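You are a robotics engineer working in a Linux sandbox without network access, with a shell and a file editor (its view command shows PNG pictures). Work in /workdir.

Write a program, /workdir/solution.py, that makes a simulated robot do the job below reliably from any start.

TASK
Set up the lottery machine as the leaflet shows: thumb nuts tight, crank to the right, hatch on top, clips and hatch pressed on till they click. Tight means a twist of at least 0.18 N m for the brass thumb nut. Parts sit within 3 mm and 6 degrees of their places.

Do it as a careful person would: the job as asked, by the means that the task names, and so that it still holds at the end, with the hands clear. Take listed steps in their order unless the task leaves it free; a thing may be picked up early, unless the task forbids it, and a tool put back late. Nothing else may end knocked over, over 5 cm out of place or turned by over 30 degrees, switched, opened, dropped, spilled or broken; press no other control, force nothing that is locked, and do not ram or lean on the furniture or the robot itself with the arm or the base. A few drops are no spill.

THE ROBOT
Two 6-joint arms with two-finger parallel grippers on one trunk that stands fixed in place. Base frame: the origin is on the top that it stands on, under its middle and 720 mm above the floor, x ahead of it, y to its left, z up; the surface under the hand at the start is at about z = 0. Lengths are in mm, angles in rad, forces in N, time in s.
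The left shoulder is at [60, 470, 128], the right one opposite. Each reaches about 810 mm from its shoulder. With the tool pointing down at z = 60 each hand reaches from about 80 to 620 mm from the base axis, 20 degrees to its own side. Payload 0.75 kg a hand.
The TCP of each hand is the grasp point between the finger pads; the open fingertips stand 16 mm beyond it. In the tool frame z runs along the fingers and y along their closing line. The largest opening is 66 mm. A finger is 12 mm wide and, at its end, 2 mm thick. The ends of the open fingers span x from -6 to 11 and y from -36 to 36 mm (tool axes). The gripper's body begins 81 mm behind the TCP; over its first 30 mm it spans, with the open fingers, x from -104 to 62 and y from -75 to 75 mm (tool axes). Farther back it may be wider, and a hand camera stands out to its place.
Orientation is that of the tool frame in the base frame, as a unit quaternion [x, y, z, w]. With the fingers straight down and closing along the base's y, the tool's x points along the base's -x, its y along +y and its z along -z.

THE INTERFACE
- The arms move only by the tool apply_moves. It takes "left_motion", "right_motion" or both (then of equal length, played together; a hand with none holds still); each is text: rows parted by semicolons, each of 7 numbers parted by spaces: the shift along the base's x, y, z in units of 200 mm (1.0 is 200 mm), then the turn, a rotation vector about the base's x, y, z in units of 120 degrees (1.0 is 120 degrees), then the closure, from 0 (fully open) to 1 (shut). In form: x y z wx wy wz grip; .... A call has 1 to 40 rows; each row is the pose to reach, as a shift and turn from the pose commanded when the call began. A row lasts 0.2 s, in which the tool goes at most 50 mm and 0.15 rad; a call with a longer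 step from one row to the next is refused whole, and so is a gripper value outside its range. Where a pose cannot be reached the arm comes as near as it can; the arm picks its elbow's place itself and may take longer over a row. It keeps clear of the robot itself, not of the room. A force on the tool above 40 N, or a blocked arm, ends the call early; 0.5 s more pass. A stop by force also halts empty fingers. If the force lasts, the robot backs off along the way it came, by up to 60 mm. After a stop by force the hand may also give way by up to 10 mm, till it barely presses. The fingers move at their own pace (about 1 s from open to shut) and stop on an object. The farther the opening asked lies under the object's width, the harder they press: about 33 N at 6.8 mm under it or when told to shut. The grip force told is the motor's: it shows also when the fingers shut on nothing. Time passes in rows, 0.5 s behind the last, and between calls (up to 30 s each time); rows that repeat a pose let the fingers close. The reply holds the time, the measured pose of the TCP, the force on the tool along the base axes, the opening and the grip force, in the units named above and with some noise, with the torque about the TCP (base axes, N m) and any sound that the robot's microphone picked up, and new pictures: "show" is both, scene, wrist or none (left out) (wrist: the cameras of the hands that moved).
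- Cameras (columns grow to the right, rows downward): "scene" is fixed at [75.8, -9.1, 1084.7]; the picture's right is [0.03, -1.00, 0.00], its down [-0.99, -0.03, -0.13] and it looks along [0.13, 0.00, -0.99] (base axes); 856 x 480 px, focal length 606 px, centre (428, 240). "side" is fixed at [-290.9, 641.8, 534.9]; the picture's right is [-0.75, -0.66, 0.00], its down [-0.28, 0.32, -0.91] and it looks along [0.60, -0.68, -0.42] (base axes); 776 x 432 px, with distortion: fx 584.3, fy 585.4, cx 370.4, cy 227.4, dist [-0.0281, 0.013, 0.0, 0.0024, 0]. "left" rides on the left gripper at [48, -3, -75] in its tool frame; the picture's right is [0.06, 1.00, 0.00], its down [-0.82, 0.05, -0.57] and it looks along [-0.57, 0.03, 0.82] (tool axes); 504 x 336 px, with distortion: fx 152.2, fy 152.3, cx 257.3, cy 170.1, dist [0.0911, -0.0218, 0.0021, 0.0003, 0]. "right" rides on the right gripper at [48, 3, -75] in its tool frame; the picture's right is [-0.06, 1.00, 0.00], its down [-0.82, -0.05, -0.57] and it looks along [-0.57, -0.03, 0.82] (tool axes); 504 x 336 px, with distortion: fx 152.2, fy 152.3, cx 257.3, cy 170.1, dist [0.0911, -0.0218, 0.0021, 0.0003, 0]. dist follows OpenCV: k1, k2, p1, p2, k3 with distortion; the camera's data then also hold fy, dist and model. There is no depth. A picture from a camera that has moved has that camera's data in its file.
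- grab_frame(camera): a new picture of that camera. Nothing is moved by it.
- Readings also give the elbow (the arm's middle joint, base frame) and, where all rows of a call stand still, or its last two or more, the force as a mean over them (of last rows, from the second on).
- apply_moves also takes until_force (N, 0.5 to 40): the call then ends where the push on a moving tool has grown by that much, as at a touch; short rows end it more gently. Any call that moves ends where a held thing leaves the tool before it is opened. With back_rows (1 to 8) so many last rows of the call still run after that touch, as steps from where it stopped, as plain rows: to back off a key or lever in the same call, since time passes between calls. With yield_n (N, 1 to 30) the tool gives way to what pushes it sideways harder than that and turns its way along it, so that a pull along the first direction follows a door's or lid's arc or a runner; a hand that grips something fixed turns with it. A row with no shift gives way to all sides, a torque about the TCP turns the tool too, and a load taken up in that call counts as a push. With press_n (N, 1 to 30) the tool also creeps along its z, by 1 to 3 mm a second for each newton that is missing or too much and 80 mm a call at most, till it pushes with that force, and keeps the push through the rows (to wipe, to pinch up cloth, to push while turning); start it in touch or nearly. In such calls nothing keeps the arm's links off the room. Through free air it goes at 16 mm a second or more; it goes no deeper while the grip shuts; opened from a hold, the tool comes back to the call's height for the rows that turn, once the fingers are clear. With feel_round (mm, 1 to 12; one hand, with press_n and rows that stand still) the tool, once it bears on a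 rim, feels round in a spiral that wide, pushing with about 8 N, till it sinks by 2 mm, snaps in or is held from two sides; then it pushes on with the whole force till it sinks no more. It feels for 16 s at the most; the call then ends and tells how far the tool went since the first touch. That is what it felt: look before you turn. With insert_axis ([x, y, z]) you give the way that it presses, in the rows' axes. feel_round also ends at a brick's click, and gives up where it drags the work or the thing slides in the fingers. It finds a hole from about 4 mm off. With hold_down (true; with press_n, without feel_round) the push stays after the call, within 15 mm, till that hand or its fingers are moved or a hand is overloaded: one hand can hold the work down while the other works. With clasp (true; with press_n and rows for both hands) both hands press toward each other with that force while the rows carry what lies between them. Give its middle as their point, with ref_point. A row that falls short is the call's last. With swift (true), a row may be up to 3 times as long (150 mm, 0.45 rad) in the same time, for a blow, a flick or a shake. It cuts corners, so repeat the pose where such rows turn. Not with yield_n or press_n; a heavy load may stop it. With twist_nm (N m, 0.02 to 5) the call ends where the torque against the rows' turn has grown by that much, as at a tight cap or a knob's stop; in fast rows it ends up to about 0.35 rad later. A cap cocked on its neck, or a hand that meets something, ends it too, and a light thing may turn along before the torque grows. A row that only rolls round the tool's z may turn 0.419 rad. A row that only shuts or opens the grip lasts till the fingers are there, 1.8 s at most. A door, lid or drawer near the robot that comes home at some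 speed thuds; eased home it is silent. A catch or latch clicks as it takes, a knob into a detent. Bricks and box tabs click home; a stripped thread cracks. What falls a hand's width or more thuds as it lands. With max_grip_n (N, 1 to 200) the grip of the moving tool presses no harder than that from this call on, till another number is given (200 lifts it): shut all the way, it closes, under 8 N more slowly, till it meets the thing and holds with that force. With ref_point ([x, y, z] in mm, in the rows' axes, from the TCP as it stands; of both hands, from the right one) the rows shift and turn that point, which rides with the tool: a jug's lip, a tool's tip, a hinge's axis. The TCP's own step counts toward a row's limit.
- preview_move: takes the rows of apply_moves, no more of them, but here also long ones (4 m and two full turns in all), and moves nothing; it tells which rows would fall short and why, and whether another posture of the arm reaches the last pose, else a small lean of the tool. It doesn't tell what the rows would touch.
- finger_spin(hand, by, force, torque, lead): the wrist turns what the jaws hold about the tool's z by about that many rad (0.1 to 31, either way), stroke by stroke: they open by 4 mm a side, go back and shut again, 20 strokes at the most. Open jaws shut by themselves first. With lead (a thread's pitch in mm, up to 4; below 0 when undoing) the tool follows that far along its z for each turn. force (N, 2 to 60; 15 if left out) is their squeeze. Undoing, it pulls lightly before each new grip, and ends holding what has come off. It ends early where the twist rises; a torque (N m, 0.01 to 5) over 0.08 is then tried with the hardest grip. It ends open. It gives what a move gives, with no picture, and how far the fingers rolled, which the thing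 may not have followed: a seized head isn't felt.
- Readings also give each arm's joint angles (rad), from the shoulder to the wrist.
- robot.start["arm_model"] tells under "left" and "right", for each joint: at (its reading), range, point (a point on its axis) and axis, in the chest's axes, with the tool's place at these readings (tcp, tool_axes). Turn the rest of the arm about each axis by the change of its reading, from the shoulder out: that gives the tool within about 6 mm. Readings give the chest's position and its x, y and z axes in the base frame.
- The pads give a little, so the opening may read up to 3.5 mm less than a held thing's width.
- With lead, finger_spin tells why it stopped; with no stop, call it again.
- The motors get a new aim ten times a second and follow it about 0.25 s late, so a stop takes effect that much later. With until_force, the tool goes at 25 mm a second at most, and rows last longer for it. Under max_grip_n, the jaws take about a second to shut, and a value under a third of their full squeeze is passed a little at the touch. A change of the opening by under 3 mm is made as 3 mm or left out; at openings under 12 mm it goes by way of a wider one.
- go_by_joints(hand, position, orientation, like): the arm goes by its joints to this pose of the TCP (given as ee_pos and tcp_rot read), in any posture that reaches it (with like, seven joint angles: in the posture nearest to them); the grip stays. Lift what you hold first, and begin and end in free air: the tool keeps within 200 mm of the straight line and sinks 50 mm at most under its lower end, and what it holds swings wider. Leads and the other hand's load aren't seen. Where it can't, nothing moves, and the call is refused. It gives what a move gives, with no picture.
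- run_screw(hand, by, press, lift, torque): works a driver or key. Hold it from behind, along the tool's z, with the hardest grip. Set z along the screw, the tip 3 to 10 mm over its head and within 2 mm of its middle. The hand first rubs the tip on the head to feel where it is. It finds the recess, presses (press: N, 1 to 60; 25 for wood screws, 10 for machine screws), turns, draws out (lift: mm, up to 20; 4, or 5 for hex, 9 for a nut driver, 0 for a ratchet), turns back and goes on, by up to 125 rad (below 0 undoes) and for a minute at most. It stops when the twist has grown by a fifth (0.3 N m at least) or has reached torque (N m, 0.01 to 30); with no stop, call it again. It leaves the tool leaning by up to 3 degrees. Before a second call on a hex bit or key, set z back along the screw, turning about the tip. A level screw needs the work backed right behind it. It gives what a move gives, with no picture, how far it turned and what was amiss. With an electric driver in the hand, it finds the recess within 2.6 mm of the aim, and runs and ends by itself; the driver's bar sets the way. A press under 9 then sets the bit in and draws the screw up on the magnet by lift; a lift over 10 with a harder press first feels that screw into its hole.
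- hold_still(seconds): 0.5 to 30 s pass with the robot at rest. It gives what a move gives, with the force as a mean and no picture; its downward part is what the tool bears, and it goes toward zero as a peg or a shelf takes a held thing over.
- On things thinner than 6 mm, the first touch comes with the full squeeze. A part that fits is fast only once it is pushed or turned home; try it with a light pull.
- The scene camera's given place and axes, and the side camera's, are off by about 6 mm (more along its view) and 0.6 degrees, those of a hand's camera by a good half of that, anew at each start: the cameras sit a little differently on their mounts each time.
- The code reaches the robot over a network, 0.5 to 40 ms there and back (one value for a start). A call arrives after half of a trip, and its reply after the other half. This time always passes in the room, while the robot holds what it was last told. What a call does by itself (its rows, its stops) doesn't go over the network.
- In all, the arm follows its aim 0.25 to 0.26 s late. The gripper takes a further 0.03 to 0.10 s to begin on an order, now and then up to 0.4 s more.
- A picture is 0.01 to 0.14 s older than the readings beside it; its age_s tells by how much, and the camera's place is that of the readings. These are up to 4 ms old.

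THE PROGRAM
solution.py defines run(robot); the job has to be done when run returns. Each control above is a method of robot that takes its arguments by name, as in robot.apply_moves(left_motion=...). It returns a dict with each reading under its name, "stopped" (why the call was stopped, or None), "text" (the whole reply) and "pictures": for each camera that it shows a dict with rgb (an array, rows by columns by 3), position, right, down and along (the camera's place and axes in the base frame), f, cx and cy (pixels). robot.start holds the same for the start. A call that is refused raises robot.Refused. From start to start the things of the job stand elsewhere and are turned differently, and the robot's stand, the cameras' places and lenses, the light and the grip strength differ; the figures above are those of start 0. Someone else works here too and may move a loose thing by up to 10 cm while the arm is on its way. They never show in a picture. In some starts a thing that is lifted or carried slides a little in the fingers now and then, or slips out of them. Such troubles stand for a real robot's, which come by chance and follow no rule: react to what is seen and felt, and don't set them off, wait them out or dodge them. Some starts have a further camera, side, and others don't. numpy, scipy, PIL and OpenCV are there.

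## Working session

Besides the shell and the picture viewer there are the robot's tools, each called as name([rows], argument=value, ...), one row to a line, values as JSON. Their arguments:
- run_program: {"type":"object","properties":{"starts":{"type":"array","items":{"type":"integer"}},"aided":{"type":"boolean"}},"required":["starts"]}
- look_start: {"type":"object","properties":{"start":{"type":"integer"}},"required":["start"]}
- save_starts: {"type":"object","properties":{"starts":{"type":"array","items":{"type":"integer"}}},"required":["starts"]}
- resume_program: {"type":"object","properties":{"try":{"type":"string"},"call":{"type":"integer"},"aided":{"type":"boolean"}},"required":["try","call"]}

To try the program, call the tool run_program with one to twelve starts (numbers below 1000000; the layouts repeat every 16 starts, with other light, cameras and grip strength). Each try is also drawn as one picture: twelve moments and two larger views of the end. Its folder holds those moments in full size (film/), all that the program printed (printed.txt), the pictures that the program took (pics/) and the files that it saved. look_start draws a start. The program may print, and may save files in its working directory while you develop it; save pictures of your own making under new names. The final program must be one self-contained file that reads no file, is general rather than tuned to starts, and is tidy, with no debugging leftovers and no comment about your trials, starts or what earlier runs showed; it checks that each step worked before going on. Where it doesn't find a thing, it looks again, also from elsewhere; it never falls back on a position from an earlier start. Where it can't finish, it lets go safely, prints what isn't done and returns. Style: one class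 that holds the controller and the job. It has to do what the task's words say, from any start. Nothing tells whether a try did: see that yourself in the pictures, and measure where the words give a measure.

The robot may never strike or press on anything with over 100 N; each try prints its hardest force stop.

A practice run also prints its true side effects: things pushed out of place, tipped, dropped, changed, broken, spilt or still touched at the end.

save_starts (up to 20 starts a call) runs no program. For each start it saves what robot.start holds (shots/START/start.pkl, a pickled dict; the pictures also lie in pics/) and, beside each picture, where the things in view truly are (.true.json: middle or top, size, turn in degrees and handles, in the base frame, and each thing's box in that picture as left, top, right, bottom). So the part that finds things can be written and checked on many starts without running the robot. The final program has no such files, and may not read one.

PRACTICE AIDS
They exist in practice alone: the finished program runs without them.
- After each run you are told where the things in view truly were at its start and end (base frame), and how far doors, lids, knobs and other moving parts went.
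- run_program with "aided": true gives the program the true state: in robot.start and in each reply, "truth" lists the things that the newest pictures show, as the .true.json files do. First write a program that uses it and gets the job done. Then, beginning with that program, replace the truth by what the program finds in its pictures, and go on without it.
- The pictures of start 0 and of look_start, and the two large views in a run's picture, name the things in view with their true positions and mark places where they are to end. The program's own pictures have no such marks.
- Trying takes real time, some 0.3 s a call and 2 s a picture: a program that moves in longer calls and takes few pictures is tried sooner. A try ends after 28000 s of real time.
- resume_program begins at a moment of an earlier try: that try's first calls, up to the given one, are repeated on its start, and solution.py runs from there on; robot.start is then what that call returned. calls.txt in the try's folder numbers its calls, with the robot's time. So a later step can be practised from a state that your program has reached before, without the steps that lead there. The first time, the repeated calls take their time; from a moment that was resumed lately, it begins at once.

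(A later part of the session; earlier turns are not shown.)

```bash
cd /workdir; cat src/i_steps.py; cat src/z_dev.py
```

```text
    # ------------------------------------------------------------ picking up and setting down
    def go(self, arm, T):
        q = self.reach(arm, T)
        need(q is not None and self.travel(arm, q), f'the {arm.name} hand did not get through')

    def move(self, arm, T, pace=8., **options):
        need(self.straight(arm, T, pace, **options), f'the {arm.name} hand was stopped')

    def close_on(self, arm, width):
        self.set_fingers(arm, 0)
        arm.span = self.set_fingers(arm, 0) if self.read(arm, 'finger_force') < 15 else self.read(arm, 'grip_width')
        self.doubt_command(arm, 1.5, .3)
        return abs(arm.span + 1 - width) < 4.5

    def holds(self, arm):
        return arm.held is not None and abs(self.read(arm, 'grip_width') - arm.span) < 4

    def check_hold(self, arm, v):
        need(self.holds(arm) and self.see_held(arm, v).score > .25, f'the {arm.held.kind} does not sit in the hand')

    def grasp(self, part, stance):
        """Looks at the part from just before the grip, and closes the fingers on it."""
        arm, pick = stance.arm, self.picking(part, stance)
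        self.park(self.partner(arm))
        for _ in range(4):
            arm.width = min(OPEN, stance.width + 24)
            self.go(arm, need(pick, f'the {part.kind} cannot be gripped as planned').tool @ shift(z=-BACK))
            v = self.look(arm)
            if part.place is None:
                need(self.spot(v, part), f'the {part.kind} is not where it was')
            else:
                self.see_seat(v, 'hatch')
            pick = self.picking(part, stance)
            if pick and self.miss(arm, pick.tool @ shift(z=-BACK), [PAD, (0, 40, 0)]) < 10:
                break
        else:
            need(False, f'the {part.kind} is seen in another place at each look')
        arm.width = min(OPEN, stance.width + 14)
        self.move(arm, pick.tool @ shift(z=-BACK + 12))
        self.move(arm, pick.tool)
        self.settle(arm, pick.tool, within=1.3, tries=2)
        if not self.close_on(arm, stance.width):
            self.withdraw(arm, stance.width)
            need(False, f'the fingers did not close on the {part.kind}')
        arm.held, arm.hold = part, inv(self.tool(arm)) @ part.T @ pick.turn

    def take(self, part, stance):
        """Picks the part up and sees how it sits in the hand. Where it stood there is now room to set things down."""
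        self.grasp(part, stance)
        foot = lowest(part.shape, part.T)
        if part.kind == 'sign' and tilt_of(part.T) < 10 and foot < TOP - 5:
            self.things.append(new_thing('holder', part.T))
        elif tilt_of(part.T) < 3 and foot < TOP - 5:
            self.spots.append((part.shape.radius, (*put(part.T, part.shape.centroid)[:2], foot)))
        self.move(stance.arm, shift(z=30) @ self.tool(stance.arm))
        self.check_hold(stance.arm, self.look(stance.arm))
        part.tumbled = False

    def withdraw(self, arm, width):
        if arm.held:
            arm.held.T, arm.held = self.tool(arm) @ arm.hold, None
        self.set_fingers(arm, width + 13)
        self.doubt_command(arm, 1.5, .3)
        self.straight(arm, self.tool(arm) @ shift(z=-BACK), 8)

    def set_down(self, arm, T):
        """Lowers the held part at this pose until it bears, and lets go."""
        self.go(arm, shift(z=30) @ T @ inv(arm.hold))
        if self.holds(arm):
            self.see_held(arm, self.look(arm))
        goal = T @ inv(arm.hold)
        self.settle(arm, shift(z=14) @ goal, within=1.)
        for up in range(7, -12, -3):
            self.move(arm, shift(z=up) @ goal, 3, free=False)
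            if (above := (self.tool(arm) - goal)[2, 3]) > up + 2.5:
                self.move(arm, shift(z=above) @ goal, 3, free=False)
                break
        self.withdraw(arm, arm.span)

    # ------------------------------------------------------------ setting a part in its place
    def place(self, name, rel):
        """Where a part belongs; the hatch goes with the drum."""
        return self.drum.T @ shift(z=133) if name == 'hatch' else self.plinth.T @ rel

    def height(self, arm, place):
        """How far the held part is above its place."""
        key = KINDS[arm.held.kind].key
        return put(inv(place) @ self.tool(arm) @ arm.hold, key)[2] - key[2]

    def set_in(self, arm, rel):
        """Carries the held part over its place, lines it up by sight and lowers it; where it jams, tries anew.

        Gives the tool's pose that has the part in its place."""
        part = arm.held
        lift, key, stop = KINDS[part.kind].lift, KINDS[part.kind].key, KINDS[part.kind].stop

        def suits():
            return need(self.placing(arm, part, self.place(part.kind, rel), inv(arm.hold), arm.span), 'the grip does not suit')

        def aim(up):
            return self.place(part.kind, rel) @ BIAS.get(part.kind, HERE) @ shift(*aside, up) @ stance.turn @ inv(arm.hold)

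        stance = suits()
        self.go(arm, shift(z=lift + 12) @ stance.tool)
        for attempt in range(7):
            aside = ngon(.9, 5)[attempt * 2 % 5] * (attempt > 1)
            for _ in range(5):
                v = self.look(arm)
                self.check_hold(arm, v)
                self.see_seat(v, part.kind)
                if self.miss(arm, aim(lift + 3), [put(arm.hold, key), (0, 0, -100)]) > 22:
                    stance = suits()
                    self.go(arm, shift(z=lift + 12) @ stance.tool)
                    continue
                off = self.miss(arm, aim(lift + 3), [put(arm.hold, key)])
                self.settle(arm, aim(lift + 3), [put(arm.hold, key)], .7)
                if off < 1.6:
                    break
            self.clicked = False
            for up in [*np.arange(lift - 6, stop - 1, -7), stop - 3]:
                self.move(arm, aim(up), 3, free=False)
                if self.height(arm, self.place(part.kind, rel)) > max(up + 3.4, stop + 3) and not self.clicked:
                    break
            else:
                return aim(0)
            self.move(arm, aim(lift + 5), 4, free=False)
        need(False, f'the {part.kind} does not go in')

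    def press_home(self, arm, goal, place):
        """Pushes the held part toward its place, harder step by step, until there is a click."""
        q = solve(arm.base, goal)
        lead = -place[:3, 2] @ jacobian(arm.base, q, put(place, (0, 0, 7)))[:3] / 1000 / STIFFNESS
        for force in (7, 12, 16, 20, 23, 26, 29, 32, 35, 38):
            if self.clicked or not self.send(arm, [q - sag(q) + lead * force] * 2):
                break
        self.send(arm, [q - sag(q) + lead] * 2)
        return self.clicked

    def sits(self, arm, part):
        """Looks whether the part that the hand has just let go is in its place."""
        v = self.look(arm)
        self.see_machine(v)
        if part.kind in ('drum', 'hatch') and not self.see_drum(v):
            return False
        if part is self.drum:
            return norm(put(part.T - self.plinth.T @ part.place, (0, 0, 70))) < 3
        return self.see_part(v, part, spread(2, 2, 3, 3, 3, 3)) and self.alike(part, part.T, self.place(part.kind, part.place), 3.3, 6)

    def join(self, host, part):
        """From here on the part counts as a piece of its host."""
        T = part.place if host is self.plinth else shift(z=133)
        host.shape = merge([(host.shape, HERE), (part.shape, T)])
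        self.things = [thing for thing in self.things if thing is not part]

    def bring(self, name, rel):
        """Picks up a part of this kind in a grip that suits its place, by way of stopovers if need be."""
        for _ in range(4):
            place = self.place(name, rel)
            parts = [t for t in self.things if t.kind == name and t.place is None and t.T is not None]
            need(parts, f'no {name} is in sight')
            part, stance, final = self.plan(sorted(parts, key=lambda t: norm((t.T - place)[:3, 3])), place)
            self.take(part, stance)
            if final:
                self.tried.append((stance.arm, tilt_of(stance.tool)))
                return stance.arm
            self.set_down(stance.arm, stance.tool @ inv(stance.grip))
        need(False, f'the {name} cannot be got into a grip that suits')

    def mount(self, name, rel):
        """Fetches a part and puts it on the machine."""
        arm = self.bring(name, rel)
        part, goal = arm.held, self.set_in(arm, rel)
        if name == 'nut':
            first, *_, last = self.swing(arm, self.plinth.T @ rel)
            self.roll(arm, (-last, 0, 0), (-last, 0, 0), (0, 0, 0), (-first, 0, 0), (-first, 0, 0))
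            part.T, part.place, arm.held = self.plinth.T @ rel @ shift(z=KINDS[name].stop), rel, None
            return self.set_fingers(arm, 34)
        if name == 'drum':
            self.wedge(arm, rel)
        clicked = name in ('clip', 'hatch') and self.press_home(arm, goal, self.place(name, rel))
        self.withdraw(arm, arm.span)
        part.place = rel
        if not (self.sits(arm, part) and name not in ('clip', 'hatch') or clicked):
            part.place = None
            need(False, f'the {name} does not sit in its place')
        if name in ('upright', 'hatch'):
            self.join(self.plinth if name == 'upright' else self.drum, part)

    # ------------------------------------------------------------ the nuts
    def nut_stance(self, T, angle):
        return T @ turn('z', angle) @ shift(1.5, 0, 22) @ DOWN

    def swing(self, arm, seat):
        """The angles at which the arm can hold a nut on this seat."""
        return [a for a in range(-SWING, SWING + 1) if self.reach(arm, self.nut_stance(seat, a), .03) is not None]

    def roll(self, arm, *rows):
        """Each row gives a clockwise roll about the fingers, a push along them and an opening. Gives the last twist."""
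        done = self.play(arm, [(arm.command @ turn('z', angle) @ shift(z=push), width) for angle, push, width in rows])
        return -self.read(arm, 'moment') @ self.read_pose(arm)[:3, 2] if done else np.inf

    def centre_on(self, arm, nut, angle):
        """Looks at the nut on its stud and brings the open fingers round it. Gives its height and the tool's pose."""
        self.set_fingers(arm, 34)
        for _ in range(3):
            v = self.look(arm)
            self.see_seat(v, 'nut')
            need(self.see_part(v, nut, spread(1, 1, 2, 2, 2, .1)), 'the nut is not on its stud')
            seat = self.plinth.T @ nut.place
            x, y, up = put(inv(seat), put(nut.T, (0, 0, 12))) - (0, 0, 12)
            if np.hypot(x, y) > 3.5 or up > 11:
                nut.place = None
                need(False, 'the nut is not on its stud')
            goal = self.nut_stance(seat @ shift(x, y, max(up, 0)), angle)
            off = self.miss(arm, goal, [PAD])
            self.settle(arm, goal, [PAD, (0, 30, -60)], 1., 3)
            if off < 4:
                break
        return up, goal

    def run_down(self, arm, nut, running):
        """Turns the nut in strokes, which the upright keeps short, until it will not follow. Notes the strokes' twists."""
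        for _ in range(20):
            first, *_, last = self.swing(arm, self.plinth.T @ nut.place)
            up, goal = self.centre_on(arm, nut, first)
            half = (first - last) / 2
            push = 3. * (up > KINDS['nut'].stop - 1.6)
            for _ in range(7):
                back = [(0, 0, 33), (half, 0, 33), (2 * half, 0, 33), (2 * half, 0, 33), (2 * half, 0, 22)]
                ahead = [(2 * half, push, 22)] * bool(push) + [(half, push, 22), (0, push, 22), (0, push, 22)]
                twist = self.roll(arm, *back, *ahead)
                walked = norm((put(self.tool(arm), PAD) - put(goal, PAD))[:2])
                if push and twist < np.inf:
                    self.roll(arm, (0, 0, 33), (0, -push, 33))
                if up < 2.5 and (twist > np.median(running) + .15 or walked > 3):
                    return
                running.append(min(twist, .3))
                if walked > 2.3 or twist == np.inf:
                    break

    def tighten(self, arm, nut, running):
        """Turns on in the hardest grip, by small steps, until the twist has risen well past what is asked for."""
        angles = self.swing(arm, self.plinth.T @ nut.place)[2:-4]
        up, _ = self.centre_on(arm, nut, angles[-1])
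        need(self.close_on(arm, 26), 'the fingers did not close on the nut')
        start, turned, rise, most = self.tool(arm), 0., 0., 0.
        while most < .28 and turned < len(angles) - 2 and self.miss(arm, start, [PAD]) < 3:
            step = 2.2 if rise < .07 else .7
            rise = self.roll(arm, (step, 0, 0), (step, 0, 0)) - running
            turned, most = turned + step, max(most, rise)
            need(rise < np.inf, 'the hand was stopped at the nut')
        self.roll(arm, (-1, 0, 0), (-1, 0, 34))
        return most > .22 and up < 1.5

    def screw_down(self, nut):
        """Runs the nut down its stud and tightens it."""
        seat = self.plinth.T @ nut.place
        arm = min(self.arms, key=lambda a: self.miss(a, self.nut_stance(seat, 0), [PAD]))
        if self.miss(arm, self.nut_stance(seat, 0), [PAD]) > 20:
            grip = inv(seat) @ self.nut_stance(seat, 0)
            stances = [self.placing(a, nut, seat, grip, 26) for a in self.arms]
            arm = min(need([s for s in stances if s], 'the nut is out of reach'), key=lambda s: s.cost).arm
            self.park(self.partner(arm))
            arm.width = 34
            self.go(arm, shift(z=BACK) @ seat @ grip)
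        running = [.13]
        for _ in range(4):
            self.run_down(arm, nut, running)
            if self.tighten(arm, nut, np.median(running)):
                self.move(arm, self.nut_stance(self.plinth.T @ nut.place, 0))
                return self.withdraw(arm, 23)
        need(False, 'the nut does not get tight')

    # ------------------------------------------------------------ the drum
    def wedge(self, arm, rel):
        self.move(arm, self.plinth.T @ rel @ WEDGED @ inv(arm.hold), 3, free=False)

    def right_drum(self):
        """Turns the drum back where it has rolled, until it is seen to stay with its hatch on top."""
        for _ in range(6):
            place = self.plinth.T @ self.drum.place
            stances = [s for s in self.placings(self.drum, place) if self.picking(self.drum, s) and self.allowed(s)]
            stance = need(stances, 'the drum is out of reach')[0]
            arm = stance.arm
            self.park(self.partner(arm))
            arm.width = OPEN
            self.go(arm, stance.tool @ shift(z=-BACK))
            self.robot.hold_still(seconds=4)
            self.see_seat(self.look(arm), 'hatch')
            if tilt_of(inv(self.plinth.T) @ self.drum.T) < 3:
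                return
            self.grasp(self.drum, stance)
            arm.hold = inv(self.tool(arm)) @ self.in_slots()
            self.wedge(arm, self.drum.place)
            self.withdraw(arm, arm.span)
        need(False, 'the drum does not stay upright')

    # ------------------------------------------------------------ the job
    def survey(self):
        """Finds the things, and learns how each arm truly stands to the plinth."""
        for arm in self.arms:
            self.park(arm)
        self.review()
        self.look_around([thing for thing in self.things if thing.T is None])
        need(self.plinth.T is not None, 'the plinth is not in sight')
        for arm in self.arms:
            for _ in range(3):
                before, done = self.plinth.T, self.calibrate(arm)
                self.park(arm)
                self.review()
                if done and self.plinth.T is before:
                    break
            else:
                need(False, f'the {arm.name} hand does not make out the plinth')

    def recover(self, name):
        """Frees the hands after a trouble, and finds out where the machine and the parts of this kind now are."""
        for arm in self.arms:
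            part = arm.held
            self.set_fingers(arm, 0 if part else max(arm.width, self.read(arm, 'grip_width') + 10))
            if part and part.place is not None:
                self.withdraw(arm, arm.span)
            elif part and not self.holds(arm):
                T = self.tool(arm) @ arm.hold
                part.T, part.tumbled, arm.held = shift(z=-lowest(part.shape, T)) @ T, True, None
            self.park(arm)
        seen = self.review()
        self.look_around([t for t in self.things if (t.kind == name or t is self.plinth) and t.place is None
                          and not any(t is other for other in seen + [arm.held for arm in self.arms])])
        for arm in self.arms:
            if arm.held:
                self.put_away(arm)

    def put_away(self, arm):
        part = arm.held
        self.see_held(arm, self.look(arm))
        hold = SimpleNamespace(arm=arm, grip=inv(arm.hold), width=arm.span, cost=0)
        stance = next(filter(None, (self.stopover(part, [hold], rest) for rest in self.steady_rests(part))), None)
        self.set_down(arm, need(stance, f'there is no room to set the {part.kind} down').tool @ arm.hold)
        self.park(arm)

    def persist(self, name, work):
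        """Does a piece of work; after a trouble, sorts things out and does it anew. Tells whether it got done."""
        self.tried = []
        for attempt in range(9):
            try:
                if attempt:
                    self.recover(name)
                work()
                return True
            except (RuntimeError, ValueError, IndexError, self.robot.Refused) as trouble:
                print(f'{name}: {trouble}')
        return False

    def step(self, name, rel):
        def part():
            return next((thing for thing in self.things if thing.place is rel), None)

        if not part():
            self.review()
            self.mount(name, rel)
        if name == 'nut':
            self.screw_down(part())

    def stand_back(self):
        need(not any(arm.held for arm in self.arms), 'a hand is not free')
        need(all([self.park(arm) for arm in self.arms]), 'a hand is not clear')

    def run(self):
        work, right_drum = [('survey', self.survey)], [('drum', self.right_drum)]
        for name, rel in STEPS:
            step = [(name, partial(self.step, name, rel))]
            work += right_drum + step + right_drum if name == 'hatch' else step + right_drum * (name in ('drum', 'bell'))
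        while work and self.persist(*work[0]):
            del work[0]
        self.persist('hands', self.stand_back)
        if work:
            print('Not done:', ', '.join(name for name, _ in work))


# ================================================================ development only
import pickle, time, os, sys
from PIL import Image, ImageDraw
np.set_printoptions(precision=2, suppress=True, linewidth=200)
_log = None
def print(*a):
    global _log
    _log = _log or open('log.txt', 'w')
    _log.write(' '.join('%.2f' % x if isinstance(x, float) else str(x) for x in a) + '\n'); _log.flush()
TRUE_KIND = {'lottery plinth': 'plinth', 'drum upright': 'upright', 'red lottery drum': 'drum', 'green ball dish': 'dish', 'prize sign': 'sign', 'brass thumb nut': 'nut', 'black axle clip': 'clip', 'gold drum hatch': 'hatch', 'brass hand bell': 'bell', 'large lottery parts board': 'large_board', 'small lottery parts board': 'small_board', 'lottery machine leaflet': 'leaflet'}
def true_things(things):
    if isinstance(things, dict): things = things['things']
    out = []
    for t in things:
        k = TRUE_KIND.get(t['name'])
        if k not in KINDS: continue
        T = flat(*t['centre'][:2], max(0, t['centre'][2] - t['size'][2] / 2) if t['tilt'] else t['foot_top_z'][0], t['yaw'])
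        if k == 'small_board': T[2, 3] = 0
        if k == 'drum': T = T @ shift(-21)
        out.append(SimpleNamespace(kind=k, shape=KINDS[k].shape, T=T, place=None, tumbled=False, tilt=t['tilt']))
    return out
def six(T): return np.r_[T[:3, 3], np.degrees(rotvec(T))]
def overlay(v, shapes, others=(), scale=2, box=None, label=''):
    im = Image.fromarray(v.rgb); box = box or (0, 0, im.width, im.height)
    im = im.crop(box).resize((int((box[2] - box[0]) * scale), int((box[3] - box[1]) * scale)), Image.BICUBIC)
    d = ImageDraw.Draw(im)
    for k, (s, T) in enumerate(shapes):
        for (u, w) in (visible_edges(v, s, T, [o for o in list(others) + list(shapes) if o[1] is not T]).uv + .5 - box[:2]) * scale:
            d.rectangle([u - .5, w - .5, u + .5, w + .5], fill=[(0, 255, 255), (255, 0, 255), (0, 255, 0)][k % 3])
    im = im.rotate(180) if v.size[0] == 504 else im
    ImageDraw.Draw(im).text((3, 3), label, fill=(255, 255, 0))
    return im
class Counter:
    def __init__(s, robot, n=0): s.robot, s.n, s.start, s.Refused = robot, n, robot.start, robot.Refused
    def __getattr__(s, name):
        f = getattr(s.robot, name)
        def call(**kw):
            r = f(**kw); s.n += 1
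            if r.get('stopped'): print('   call', s.n, 'stopped:', r['stopped'])
            extra = [f'{k}: {r[k]}' for k in r if not k.startswith(('left_', 'right_', 'chest')) and 'allow a turn' not in k and 'stops so far' not in k and k != r.get('stopped') and k not in ('stopped', 'text', 'time_s', 'pictures', 'truth')]
            if extra and name != 'grab_frame': print('   call', s.n, extra)
            if 'truth' in r and r.get('pictures'): s.truth = r['truth']
            return r
        return call
class Base(Job):
    def __init__(s, robot):
        c = Counter(robot)
        if not {'left', 'right'} <= set(c.start.get('pictures', {})):
            c.start = dict(c.start, pictures=pickle.load(open('/workdir/shots/0/start.pkl', 'rb'))['pictures'])
        super().__init__(c); s.reply = robot.start; s.pics = 0
    def bind(s):
        s.plinth, s.drum = ([t for t in s.things if t.kind == k][0] for k in ('plinth', 'drum'))
    def seed(s):
        s.things = true_things(s.robot.start['truth']); s.bind()
    def save(s, tag):
        def strip(t): return SimpleNamespace(**{**vars(t), 'shape': None if t.shape is KINDS[t.kind].shape else t.shape, 'place': None if t.place is None else [k for k, (_, r) in enumerate(STEPS) if r is t.place][0]})
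        arms = [SimpleNamespace(**{**vars(a), 'held': [i for i, t in enumerate(s.things) if t is a.held]}) for a in s.arms]
        pickle.dump(dict(things=[strip(t) for t in s.things], arms=arms, n=s.robot.n, spots=s.spots, rng=s.rng, done=getattr(s, 'done', 0)), open(f'state_{s.robot.n}.pkl', 'wb'))
        print(f'== {tag} at call {s.robot.n}, t={s.reply["time_s"]}, cpu={time.process_time():.0f}')
    def load(s, path):
        d = pickle.load(open(path, 'rb')); s.things, s.arms, s.robot.n, s.spots, s.rng, s.done = d['things'], d['arms'], d['n'], d['spots'], d['rng'], d['done']
        for t in s.things: t.shape = t.shape or KINDS[t.kind].shape; t.place = None if t.place is None else STEPS[t.place][1]
        for a in s.arms: a.held = s.things[a.held[0]] if a.held else None
        s.bind()
    def look(s, arm):
        v = super().look(arm); v.n = s.robot.n
        return v
    def draw(s, v, shapes, tag='', **kw):
        overlay(v, shapes, v.robot, label=f'{v.n} {tag}', **kw).save(f'o_{v.n:04d}_{tag}.png')
```

```bash
cd /workdir; cat dev/x4.py dev/r.py dev/r2.py dev/lg dev/vw.py tmp/ed1.py; ls dev
```

```text
def note(s, name, f):
    print('   see', name, 'score %.2f n %.0f' % (f.score, f.count), 'change', (f.change * [1, 1, 1, 57, 57, 57]).round(1))
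class Dev(Base):
    done = 0; skip = 0; last = 99
    def look(s, arm):
        v = super().look(arm); s.v = v
        pickle.dump(dict(picture=s.reply['pictures'][arm.name], T=v.T, tool=v.tool, width=v.width, truth=s.reply.get('truth'), held=arm.held and (arm.held.kind, arm.hold), things=[(t.kind, t.T) for t in s.things]), open(f'v_{v.n:04d}.pkl', 'wb'))
        return v
    def overview(s):
        v = super().overview(); v.n = s.robot.n
        return v
    def true(s, *names):
        return [(t['name'][-7:], t['centre'], t['yaw'], t['tilt']) for t in getattr(s.robot.__dict__.get('truth', None), 'copy', list)() if any(n in t['name'] for n in names)]
    def best_fit(s, v, thing, T, *a):
        f = super().best_fit(v, thing, T, *a); note(s, '%d %s%s' % (v.n, thing.kind, '*' * any(thing is a.held for a in s.arms)), f)
        return f
    def spot(s, v, thing, *a):
        before = thing.T; q = super().spot(v, thing, *a)
        if v.size[0] == 504 or thing.T is not before or not q:
            print('   spot', v.n, thing.kind, 'q %.2f' % q, '' if thing.T is None else six(thing.T).round() if before is None else 'by %s' % np.r_[put(thing.T - before, thing.shape.centroid), six(thing.T @ inv(before))[3:]].round(1))
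        return q
    def calibrate(s, arm):
        r = super().calibrate(arm); print('calibrated', arm.name, r, np.degrees(arm.zero).round(1), (arm.base - arm.shoulder).round(1)); return r
    def plan(s, parts, place):
        t = time.process_time(); part, p, final = super().plan(parts, place)
        print('  plan', part.kind, six(part.T).round(), p.arm.name, 'lean %.0f cost %.1f' % (180 - tilt_of(p.tool), p.cost), 'final' if final else 'STOPOVER %s' % six(p.tool @ inv(p.grip)).round(), '%.1fs' % (time.process_time() - t)); return part, p, final
    def height(s, arm, place):
        h = super().height(arm, place); T = inv(place) @ s.tool(arm) @ arm.hold; key = KINDS[arm.held.kind].key
        print('   down', s.robot.n, (put(T, key) - key).round(1), 'F', s.read(arm, 'contact_force'), 'w', s.read(arm, 'grip_width')); return h
    def press_home(s, arm, goal, place):
        n = s.robot.n; r = super().press_home(arm, goal, place); print('  pressed', r, 'steps', s.robot.n - n - 1); s.height(arm, place); return r
    def sits(s, arm, part):
        r = super().sits(arm, part); D = inv(s.place(part.kind, part.place)) @ part.T; D = min((D @ A for A in KINDS[part.kind].alike), key=lambda D: norm(rotvec(D)))
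        print('  SITS' if r else '  SITS NOT', part.kind, six(D).round(1), s.true('drum', part.kind))
        s.draw(s.v, [(s.plinth.shape, s.plinth.T), (part.shape, part.T)], part.kind); return r
    def see_drum(s, v):
        r = super().see_drum(v); print('   drum tilt %.1f' % six(inv(s.plinth.T) @ s.drum.T)[3], s.true('red')); return r
    def centre_on(s, arm, nut, angle):
        up, goal = super().centre_on(arm, nut, angle); s.goal = goal
        print('  nut', s.robot.n, 'up %.1f' % up, 'miss %.1f' % s.miss(arm, goal, [PAD]), [t[1:3] for t in s.true('nut') if norm(np.array(t[1][:2]) - goal[:2, 3]) < 50]); return up, goal
    def roll(s, arm, *rows):
        t = super().roll(arm, *rows)
        print('     roll', s.robot.n, rows[0][0], 'twist %.2f' % t, (put(s.tool(arm), PAD) - put(getattr(s, 'goal', HERE), PAD)).round(1), 'w', s.read(arm, 'grip_width'), s.read(arm, 'finger_force')); return t
    def tighten(s, arm, nut, running):
        r = super().tighten(arm, nut, running); print('  TIGHT' if r else '  not tight', 'running %.2f' % running); return r
    def recover(s, name):
        print('  RECOVER', name, s.robot.n); super().recover(name); print('  recovered', s.robot.n, s.true(name))
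    def persist(s, name, work):
        s.skip += 1
        if s.skip <= s.done or s.skip > s.last: return True
        r = super().persist(name, work); s.done += 1; s.save(name + (' done' if r else ' FAILED')); return r
    def report(s):
        truth = s.robot.grab_frame(camera='scene').get('truth')
        if not truth: return
        P = [flat(*t['centre'][:2], 0, t['yaw']) for t in truth if 'plinth' in t['name']][0]
        print('END', ' '.join('%s%s y%d t%d' % (t['name'].split()[-1], put(inv(P), t['centre']).round().astype(int), wrap(t['yaw'] - yaw_of(P)), t['tilt']) for t in truth if not any(w in t['name'] for w in ('plinth', 'board', 'leaflet'))))
def run(robot):
    s = Dev(robot); s.run(); s.report()
class Dev2(Dev):
    def glide(s, arm, path, free=True, **o):
        q0 = s.joints(arm); c0 = arm.command; sl = arm.slack.copy()
        r = super().glide(arm, path, free, **o)
        if len(path) < 3:
            print('      glide', s.robot.n, 'want', ((path[-1] - q0) * LEVER).round(1), 'left', ((path[-1] - s.joints(arm)) * LEVER).round(1), 'slack', (arm.slack * LEVER).round(1), 'pad', (put(s.tool(arm), PAD) - put(s.tool(arm, path[-1]), PAD)).round(1), 'F', s.read(arm, 'contact_force').round())
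        return r
def run(robot):
    s = Dev2(robot); s.load('/workdir/runs/028_start48/state_99.pkl'); s.last = 4; s.run(); s.report()
#!/bin/bash
# lg DIR FROM TO : log between two patterns, without truth lists
sed -n "/$2/,/$3/p" /workdir/runs/$1/log.txt | grep -v '^     roll' | sed -E "s/\[\('.*$//; s/  +/ /g" | cut -c1-150
"""vw.py run out cols scale crop(x0,y0,x1,y1|-) overlay(0/1) calls... : wrist looks, upside down"""
import sys; sys.path[:0]=['/workdir','/workdir/dev']
from solution import *
from builtins import print
run,out,cols,scale,crop,ov=sys.argv[1:7]; cols=int(cols); scale=float(scale)
box=None if crop=='-' else tuple(map(int,crop.split(',')))
ims=[]
for c in sys.argv[7:]:
    r=run
    if ':' in c: r,c=c.split(':')
    d=pickle.load(open(f'/workdir/runs/{r}/v_{int(c):04d}.pkl','rb')); v=new_view(d['picture']); v.T=d['T']
    hand=[(hand_shape(round(d['width']),False),d['tool'])]
    shapes=[]
    if ov=='1':
        if d['held']: shapes.append((KINDS[d['held'][0]].shape,d['tool']@d['held'][1]))
        P=[T for k,T in d['things'] if k=='plinth'][0]
        if not any(k=='upright' for k,T in d['things']): shapes.append((merge([(KINDS['plinth'].shape,HERE)]+[(KINDS['upright'].shape,rel) for _,rel in STEPS[:2]]),P))
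        shapes+=[(KINDS[k].shape,T) for k,T in d['things'] if k=='drum']
    ims.append(overlay(v,shapes,hand,scale,box,label=f'{r[-2:]}:{c}'))
w,h=ims[0].size; M=Image.new('RGB',(w*cols,h*-(-len(ims)//cols)))
for k,im in enumerate(ims): M.paste(im,(k%cols*w,k//cols*h))
M.save(out)
import re
def sub(path, old, new, count=1):
    s=open(path).read()
    assert s.count(old)>=1, (path, old)
    assert count!=1 or s.count(old)==1, (path, old, s.count(old))
    open(path,'w').write(s.replace(old,new))
a_geo.py
bundle.py
c_vision.py
col1.py
col2.py
col3.py
col4.py
crop.py
d1.py
d2.py
d3.py
d4.py
d5.py
d6.py
d7.py
data.py
dump.py
e1.py
e2.py
e3.py
e4.py
e5.py
e6.py
f1.py
f2.py
f3.py
fake.py
k1.py
k2.py
k3.py
lg
mont.py
old
p1.py
p2.py
p3.py
q1.py
r.py
r2.py
r3.py
reg.py
shapes1.py
show.py
t3.py
t4.py
tools.py
vw.py
x1.py
x2.py
x3.py
x4.py
xlib.py
```

```bash
cd /workdir/runs; for r in 031_start*; do echo "--- $r"; grep -E 'plan clip|pressed|SITS.* clip|^clip|^Not|thud|pop' $r/log.txt | sed -E "s/\[\('.*$//; s/  +/ /g" | cut -c1-130 | head -24; done
```

```text
--- 031_start65
 plan clip [ 130. -299. -0. -0. 0. 34.] right lean 30 cost 1.9 STOPOVER [ 384. 125. 8. -0. -0. -140.] 1.2s
 plan clip [ 382. 124. 7. -0. -0. -140.] left lean 20 cost 1.3 final 0.6s
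 pressed True steps 5
 SITS clip [-0.7 0.2 -1.5 -0.2 -2.2 -0. ] 
clip: there is no way to bring the clip to its place
 plan clip [249. 186. -0. 0. -0. 91.] right lean 30 cost 1.5 final 0.6s
 pressed True steps 5
 SITS clip [-1.3 0.1 -1.6 -0.3 -2.6 0.7] 
 pressed True steps 4
--- 031_start66
 plan clip [242. 188. 0. -0. -0. 90.] left lean 20 cost 1.2 final 0.6s
 pressed True steps 4
 SITS clip [-0.7 0.1 -2.6 -0.1 -2.4 -0.2] 
clip: there is no way to bring the clip to its place
 plan clip [ 201. -378. -0. -0. -0. 91.] right lean 30 cost 1.4 final 0.7s
 pressed True steps 4
 SITS clip [-0.6 -0.1 -1.3 -0.1 -3.3 0.7] 
 pressed True steps 4
--- 031_start67
 plan clip [216. 180. 8. 0. -0. 91.] left lean 20 cost 1.5 final 0.6s
 pressed True steps 5
 SITS clip [-0.6 0.3 -2. 0.6 3.5 -0.2] 
 plan clip [ 184. -395. 0. 0. 0. 87.] right lean 30 cost 1.3 final 0.5s
 pressed True steps 5
 SITS clip [-1.1 0.1 -1.3 -0.1 2.2 -0.4] 
 pressed True steps 4
--- 031_start68
 plan clip [237. 196. 8. 1. -11. 90.] left lean 20 cost 1.5 final 0.5s
 pressed False steps 10
 SITS NOT clip [ 3.8 -0.6 -0.6 -6.8 -2.4 -1. ] 
clip: the clip does not sit in its place
 plan clip [150. 568. 0. 0. 0. 98.] left lean 15 cost 4.0 STOPOVER [372. 133. 9. 0. 0. 180.] 1.2s
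clip: the left hand did not get through
 plan clip [150. 568. 0. 0. 0. 98.] left lean 15 cost 4.0 STOPOVER [372. 134. 10. 0. 0. 180.] 1.1s
clip: the left hand did not get through
 plan clip [150. 568. 0. 0. 0. 98.] left lean 15 cost 4.0 STOPOVER [ 372. 134. 10. -0. -0. -100.] 1.1s
clip: the left hand did not get through
 plan clip [150. 568. 0. 0. 0. 98.] left lean 15 cost 4.0 STOPOVER [ 372. 133. 9. -0. -0. -100.] 1.1s
clip: the left hand did not get through
 plan clip [150. 568. 0. 0. 0. 98.] left lean 15 cost 4.0 STOPOVER [372. 134. 10. 0. 0. 180.] 0.9s
clip: the left hand did not get through
 plan clip [150. 568. 0. 0. 0. 98.] left lean 15 cost 4.0 STOPOVER [ 372. 133. 9. 0. -0. -120.] 1.0s
clip: the left hand did not get through
 plan clip [150. 568. 0. 0. 0. 98.] left lean 15 cost 4.0 STOPOVER [ 372. 133. 9. -0. -0. -100.] 1.1s
clip: the left hand did not get through
 plan clip [150. 568. 0. 0. 0. 98.] left lean 15 cost 4.0 STOPOVER [ 372. 134. 10. -0. -0. -100.] 1.1s
clip: the left hand did not get through
Not done: clip, clip, drum, hatch, drum, sign, bell, drum
--- 031_start69
 plan clip [242. 162. 8. 0. -0. 91.] left lean 20 cost 1.0 final 0.7s
 pressed True steps 4
 SITS clip [-0.3 0.2 -2. 0.1 -1.7 0.5] 
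 plan clip [ 230. -393. 0. -0. 0. 43.] right lean 10 cost 1.1 final 0.6s
clip: the machine is not where it was
 plan clip [ 327. -324. 8. -0. -0. 60.] right lean 30 cost 1.4 final 0.7s
 pressed True steps 4
 SITS clip [-0.7 0.2 -1.6 0.4 -3.5 -0.3] 
 pressed True steps 6
--- 031_start70
 plan clip [ 220. -482. 0. 0. -0. 79.] right lean 40 cost 2.2 STOPOVER [ 273. -386. 9. -0. -0. 140.] 0.9s
 plan clip [ 273. -386. 12. 0. -0. 140.] right lean 10 cost 1.2 final 0.5s
 pressed False steps 10
 SITS NOT clip [ 1. 1.1 1.3 2.5 -6.3 -0.9] 
clip: the clip does not sit in its place
 plan clip [239. 92. 8. -0. 0. 90.] left lean 40 cost 3.3 final 0.5s
 pressed True steps 0
 SITS NOT clip [-3.1 -1.9 18.2 0.5 1.3 0.1] 
 plan clip [240. 97. -0. -0. -0. 81.] right lean 20 cost 1.0 final 0.6s
clip: the clip is not where it was
 plan clip [240. 97. -0. -0. -0. 81.] right lean 20 cost 1.0 final 0.6s
clip: the clip is not where it was
 plan clip [240. 97. -0. -0. -0. 81.] right lean 20 cost 1.0 final 0.6s
clip: the clip is not where it was
 plan clip [240. 97. -0. -0. -0. 81.] right lean 20 cost 1.0 final 0.6s
clip: the clip is not where it was
 plan clip [240. 97. -0. -0. -0. 81.] right lean 20 cost 1.0 final 0.6s
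clip: the clip is not where it was
clip: there is no way to bring the clip to its place
clip: there is no way to bring the clip to its place
clip: there is no way to bring the clip to its place
clip: there is no way to bring the clip to its place
Not done: clip, drum, hatch, drum, sign, bell, drum
--- 031_start71
 plan clip [ 62. 621. 0. -2. -8. 3.] left lean 50 cost 3.3 final 0.7s
clip: the clip is not where it was
 plan clip [243. 269. 8. 0. -0. 90.] left lean 10 cost 1.1 final 0.7s
clip: the machine is not where it was
 plan clip [244. 269. 11. -0. 0. -40.] left lean 40 cost 2.9 final 0.6s
 pressed True steps 5
 SITS NOT clip [-0.7 -0.4 -3.3 -0.3 0.5 0.5] 
 plan clip [ 119. -223. 8. -0. 0. 107.] right lean 10 cost 1.6 final 0.6s
clip: the machine is not where it was
 plan clip [ 274. -191. 14. -0. 0. 20.] right lean 30 cost 1.5 final 0.6s
 pressed True steps 6
 SITS clip [-0.3 0.1 -1. 0.2 -3.3 0.5] 
 pressed True steps 4
--- 031_start72
 plan clip [231. 192. 8. 0. -11. 89.] left lean 20 cost 1.1 final 0.6s
 pressed True steps 4
 SITS clip [-0.8 0. -2.2 0.2 -2.3 -0.4] 
 plan clip [ 202. -387. 0. -0. 0. 91.] right lean 40 cost 2.7 final 0.7s
 pressed True steps 4
 SITS clip [-0.6 0.3 -1.4 0.8 0.1 0.2] 
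 pressed True steps 4
--- 031_start74
 plan clip [238. 236. 8. 0. -0. 90.] left lean 10 cost 1.3 final 0.7s
clip: the machine is not where it was
 plan clip [239. 238. 9. -0. -0. -60.] left lean 10 cost 3.8 final 0.6s
clip: the machine is not where it was
 plan clip [374. 175. 9. -0. -0. -60.] left lean 10 cost 6.3 final 0.6s
clip: the machine is not where it was
 plan clip [375. 174. 8. -0. -0. -40.] left lean 10 cost 8.8 final 0.6s
clip: the machine is not where it was
 plan clip [358. 376. 10. 0. -0. -20.] left lean 40 cost 3.1 final 0.6s
 pressed False steps 10
 SITS clip [ 0.6 0.4 -2.3 -0.1 2.8 -0.6] 
clip: the clip does not sit in its place
 plan clip [ 191. -328. 8. -0. -0. 90.] right lean 0 cost 0.1 STOPOVER [ 250. -171. 8. 0. 0. 100.] 1.0s
 plan clip [ 251. -171. 8. -0. -0. 100.] left lean 30 cost 4.1 final 0.6s
clip: the left hand was stopped
 plan clip [372. 164. 18. -62. 74. 62.] left lean 60 cost 5.0 final 0.6s
clip: the left hand was stopped
 plan clip [ 383. 182. 16. 104. 37. -104.] left lean 70 cost 8.7 final 0.6s
 pressed False steps 10
 call 890 ['heard: thud']
 SITS NOT clip [ 5.2 1.8 0.2 1.8 -5.8 -12.4] 
clip: the clip does not sit in its place
 plan clip [ 331. 58. 142. 4. 6. -105.] left lean 30 cost 6.6 final 0.6s
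clip: the clip is not where it was
--- 031_start77
 plan clip [ 203. -384. 8. -0. 0. 90.] right lean 20 cost 0.8 STOPOVER [ 241. 122. 7. 0. 0. -120.] 1.1s
 plan clip [ 240. 122. 17. 0. 0. -120.] left lean 20 cost 0.9 final 0.6s
 pressed True steps 5
 SITS clip [-1.4 -0. -1.4 0.1 3.3 0.2] 
 plan clip [ 47. -645. 8. -19. -2. 166.] right lean 20 cost 1.1 final 0.6s
clip: the clip is not where it was
 plan clip [ 47. -645. 8. -19. -2. 166.] right lean 20 cost 1.1 final 0.7s
clip: the clip is not where it was
 plan clip [ 47. -645. 8. -19. -2. 166.] right lean 20 cost 1.1 final 0.6s
clip: the clip is not where it was
 plan clip [ 42. -645. 8. 0. -0. 165.] right lean 20 cost 1.1 final 0.6s
clip: the clip is not where it was
 plan clip [ 40. -646. 9. -20. 2. 162.] right lean 20 cost 1.1 final 0.6s
clip: the clip is not where it was
 plan clip [ 40. -646. 9. -20. 2. 162.] right lean 20 cost 1.1 final 0.6s
clip: the clip is not where it was
 plan clip [ 40. -646. 9. -20. 2. 162.] right lean 20 cost 1.1 final 0.7s
clip: the clip is not where it was
 plan clip [ 41. -651. 0. -21. 2. 162.] right lean 20 cost 1.1 final 0.6s
clip: the clip is not where it was
 plan clip [ 41. -651. 0. -21. 2. 162.] right lean 20 cost 1.1 final 0.6s
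clip: the clip is not where it was
Not done: clip, drum, hatch, drum, sign, bell, drum
--- 031_start78
 plan clip [ 192. -388. 0. -0. 0. 90.] right lean 30 cost 1.5 final 0.3s
 pressed True steps 4
 SITS NOT clip [-1.5 -0.3 -2.9 0.4 -4.1 0.8] 
 plan clip [237. 175. 0. 6. -4. 91.] right lean 30 cost 1.4 final 0.6s
clip: the clip cannot be gripped as planned
 plan clip [236. 176. 9. -2. 3. 90.] right lean 40 cost 2.2 final 0.6s
clip: the clip does not sit in the hand
 plan clip [ 267. -285. 7. -0. -0. -180.] right lean 20 cost 1.5 final 0.7s
 pressed True steps 3
 SITS clip [-0.3 1. -0.8 -0.4 -1.1 0. ] 
 pressed True steps 3
--- 031_start79
 plan clip [ 225. -486. 8. -0. -0. 98.] right lean 50 cost 3.4 STOPOVER [ 285. -410. 8. 0. -0. -100.] 0.8s
 plan clip [ 285. -410. 6. -0. 0. -100.] right lean 10 cost 1.2 final 0.4s
clip: the machine is not where it was
 plan clip [252. 100. 8. 0. 0. 86.] left lean 40 cost 2.3 final 0.4s
 pressed True steps 5
 SITS NOT clip [-1.6 0.2 -3.2 0. -1.7 -0.4] 
 plan clip [ 285. -410. 2. 0. 0. 0.] right lean 10 cost 1.2 final 0.6s
clip: the machine is not where it was
 plan clip [ 285. -410. 14. 0. -0. 20.] right lean 40 cost 2.8 final 0.6s
 pressed False steps 10
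 SITS NOT clip [ 2.4 -0.8 -2.1 0. 4.3 0. ] 
clip: the clip does not sit in its place
clip: there is no way to bring the clip to its place
clip: there is no way to bring the clip to its place
clip: there is no way to bring the clip to its place
clip: there is no way to bring the clip to its place
clip: there is no way to bring the clip to its place
clip: there is no way to bring the clip to its place
clip: there is no way to bring the clip to its place
Not done: clip, drum, hatch, drum, sign, bell, drum
```

```bash
cd /workdir/runs; grep -h END 031_start*/log.txt | cut -c1-420 | head -8; cd /workdir; dev/lg 031_start68 'plan clip' 'RECOVER clip' | head -50
```

```text
END upright[-68  39  85] y-180 t0 upright[67 40 85] y0 t0 drum[ 20  40 134] y0 t2 dish[ -1 -58  33] y0 t0 sign[-91 -54  92] y0 t0 bell[ 86 -55  69] y-33 t0 nut[-86  40  39] y-44 t0 clip[ 39  40 150] y0 t0 nut[85 39 39] y141 t0 clip[-40  39 150] y-1 t0 hatch[ -1  42 210] y-175 t2
END upright[-67  40  85] y-180 t0 upright[68 40 85] y0 t0 drum[ 22  41 134] y0 t2 dish[  0 -58  33] y0 t0 sign[-90 -53  92] y0 t0 bell[ 88 -55  69] y90 t0 nut[-85  40  38] y-53 t0 clip[-39  40 150] y-180 t0 nut[87 39 38] y-41 t0 clip[ 40  40 150] y-180 t0 hatch[  1  43 210] y-175 t2
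END upright[-68  40  85] y-180 t0 upright[67 41 85] y0 t0 drum[ 20  41 134] y0 t1 dish[  1 -57  33] y0 t0 sign[-90 -53  92] y0 t0 bell[ 88 -53  69] y-121 t0 nut[-86  40  38] y-52 t0 clip[-40  40 150] y-179 t0 nut[85 40 39] y71 t0 clip[ 39  40 150] y179 t0 hatch[ -1  42 210] y-159 t1
END upright[-67  39  85] y-180 t0 upright[68 40 85] y0 t0 drum[ 22  41 134] y0 t4 dish[  1 -59  33] y-180 t0 sign[324 109  78] y4 t0 bell[-395 -140   52] y-130 t18 nut[-86  40  38] y-52 t0 clip[-44  39 149] y-180 t0 nut[86 40 39] y94 t0 clip[322 -77  18] y4 t0 hatch[-314  -81   22] y4 t0
END upright[-67  40  84] y-180 t0 upright[68 39 85] y0 t0 drum[ 21  40 134] y0 t2 dish[  0 -59  33] y0 t0 sign[-90 -54  92] y0 t0 bell[ 87 -55  69] y163 t0 nut[-86  40  38] y-54 t0 clip[-39  40 150] y-180 t0 nut[86 39 38] y176 t0 clip[ 40  39 150] y179 t0 hatch[ -1  43 210] y-63 t2
END upright[-67  39  85] y-180 t0 upright[67 40 85] y0 t0 drum[ 22  41 134] y0 t11 dish[  0 -58  33] y1 t0 sign[325 138  78] y6 t0 bell[-406 -179   47] y-139 t0 nut[-86  39  38] y177 t0 clip[-38  41 169] y0 t0 nut[86 40 39] y-153 t0 clip[-39  39 150] y179 t0 hatch[-285  -86   22] y-173 t0
END upright[-67  40  85] y-180 t0 upright[68 40 84] y0 t0 drum[ 22  40 134] y-1 t1 dish[ -1 -58  33] y0 t0 sign[-90 -54  92] y0 t0 bell[ 87 -56  69] y33 t0 nut[-85  40  39] y-39 t0 clip[-39  41 150] y-180 t0 nut[86 39 38] y-9 t0 clip[ 40  39 150] y-180 t0 hatch[  1  42 210] y133 t1
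END upright[-67  40  84] y-180 t0 upright[68 39 84] y0 t0 drum[ 21  40 134] y0 t2 dish[ -1 -58  33] y0 t0 sign[-90 -53  92] y-1 t0 bell[ 87 -55  69] y116 t0 nut[-86  41  38] y-55 t0 clip[-39  40 150] y179 t0 nut[86 40 38] y35 t0 clip[ 40  39 150] y-180 t0 hatch[  0  43 210] y-176 t2
 plan clip [237. 196. 8. 1. -11. 90.] left lean 20 cost 1.5 final 0.5s
 spot 570 clip q 0.40 by [ 2.8 1.9 -0.3 -7.4 6.1 -0.7]
 spot 572 clip q 0.45 by [-0.8 -0. -8. -0. -0. -0.9]
 see 579 clip* score 0.56 n 97 change [ 1.1 0.2 -3.5 -0. 4.3 0. ]
 see 582 clip* score 0.51 n 95 change [-1.1 0.2 3. -0. -2. -0.2]
 see 582 plinth score 0.62 n 81 change [ 0.3 -1.1 -0.1 -0. -0.1 -0.1]
 see 587 clip* score 0.50 n 95 change [-0.3 0.1 0.8 -0.1 0.1 -0. ]
 see 587 plinth score 0.59 n 130 change [-0.3 0. -0.1 -0.1 -0.2 -0.2]
 see 592 clip* score 0.49 n 95 change [-0. 0.1 0.1 -0.1 -0.1 -0. ]
 see 592 plinth score 0.54 n 115 change [ 0.2 -0. -0.2 -0. -0.3 0.1]
 down 597 [ 0.9 -0.3 -1.2] F [ 2.2 -3. -0.7] w 44.2
 down 598 [ 0.4 0.2 -1.2] F [-2.9 5.5 -3.6] w 44.2
 pressed False steps 10
 down 609 [ 4. -1.4 -4.6] F [-4.5 8.1 -4.6] w 44.2
 see 612 plinth score 0.59 n 146 change [ 1. -0.3 0.5 0.1 0.1 -0.2]
 see 612 clip score 0.48 n 73 change [-0.2 0.8 3.9 -7.2 -1.6 -1.3]
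 SITS NOT clip [ 3.8 -0.6 -0.6 -6.8 -2.4 -1. ] 
clip: the clip does not sit in its place
 RECOVER clip 612
 plan clip [150. 568. 0. 0. 0. 98.] left lean 15 cost 4.0 STOPOVER [372. 133. 9. 0. 0. 180.] 1.2s
 call 658 ["left hand out of reach, approached as far as the arm can: row 4 (row 4: the arm would meet the robot's body; short by 12.0 mm and 0.122 ra
clip: the left hand did not get through
 RECOVER clip 658
 plan clip [150. 568. 0. 0. 0. 98.] left lean 15 cost 4.0 STOPOVER [372. 134. 10. 0. 0. 180.] 1.1s
 call 705 ["left hand out of reach, approached as far as the arm can: row 3 (row 3: the arm would meet the robot's body; short by 4.0 mm and 0.035 rad
clip: the left hand did not get through
 RECOVER clip 705
 plan clip [150. 568. 0. 0. 0. 98.] left lean 15 cost 4.0 STOPOVER [ 372. 134. 10. -0. -0. -100.] 1.1s
 call 752 ["left hand out of reach, approached as far as the arm can: row 3 (row 3: the arm would meet the robot's body; short by 5.0 mm and 0.052 rad
clip: the left hand did not get through
 RECOVER clip 752
 plan clip [150. 568. 0. 0. 0. 98.] left lean 15 cost 4.0 STOPOVER [ 372. 133. 9. -0. -0. -100.] 1.1s
 call 799 ["left hand out of reach, approached as far as the arm can: row 4 (row 4: the arm would meet the robot's body; short by 12.0 mm and 0.105 ra
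clip: the left hand did not get through
 RECOVER clip 799
 plan clip [150. 568. 0. 0. 0. 98.] left lean 15 cost 4.0 STOPOVER [372. 134. 10. 0. 0. 180.] 0.9s
 call 846 ["left hand out of reach, approached as far as the arm can: row 3 (row 3: the arm would meet the robot's body; short by 3.0 mm and 0.035 rad
clip: the left hand did not get through
 RECOVER clip 846
 plan clip [150. 568. 0. 0. 0. 98.] left lean 15 cost 4.0 STOPOVER [ 372. 133. 9. 0. -0. -120.] 1.0s
 call 893 ["left hand out of reach, approached as far as the arm can: row 4 (row 4: the arm would meet the robot's body; short by 12.0 mm and 0.105 ra
clip: the left hand did not get through
 RECOVER clip 893
 plan clip [150. 568. 0. 0. 0. 98.] left lean 15 cost 4.0 STOPOVER [ 372. 133. 9. -0. -0. -100.] 1.1s
 call 940 ["left hand out of reach, approached as far as the arm can: row 3 (row 3: the arm would meet the robot's body; short by 4.0 mm and 0.052 rad
clip: the left hand did not get through
 RECOVER clip 940
 plan clip [150. 568. 0. 0. 0. 98.] left lean 15 cost 4.0 STOPOVER [ 372. 134. 10. -0. -0. -100.] 1.1s
 call 987 ["left hand out of reach, approached as far as the arm can: row 3 (row 3: the arm would meet the robot's body; short by 3.0 mm and 0.035 rad
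clip: the left hand did not get through
```

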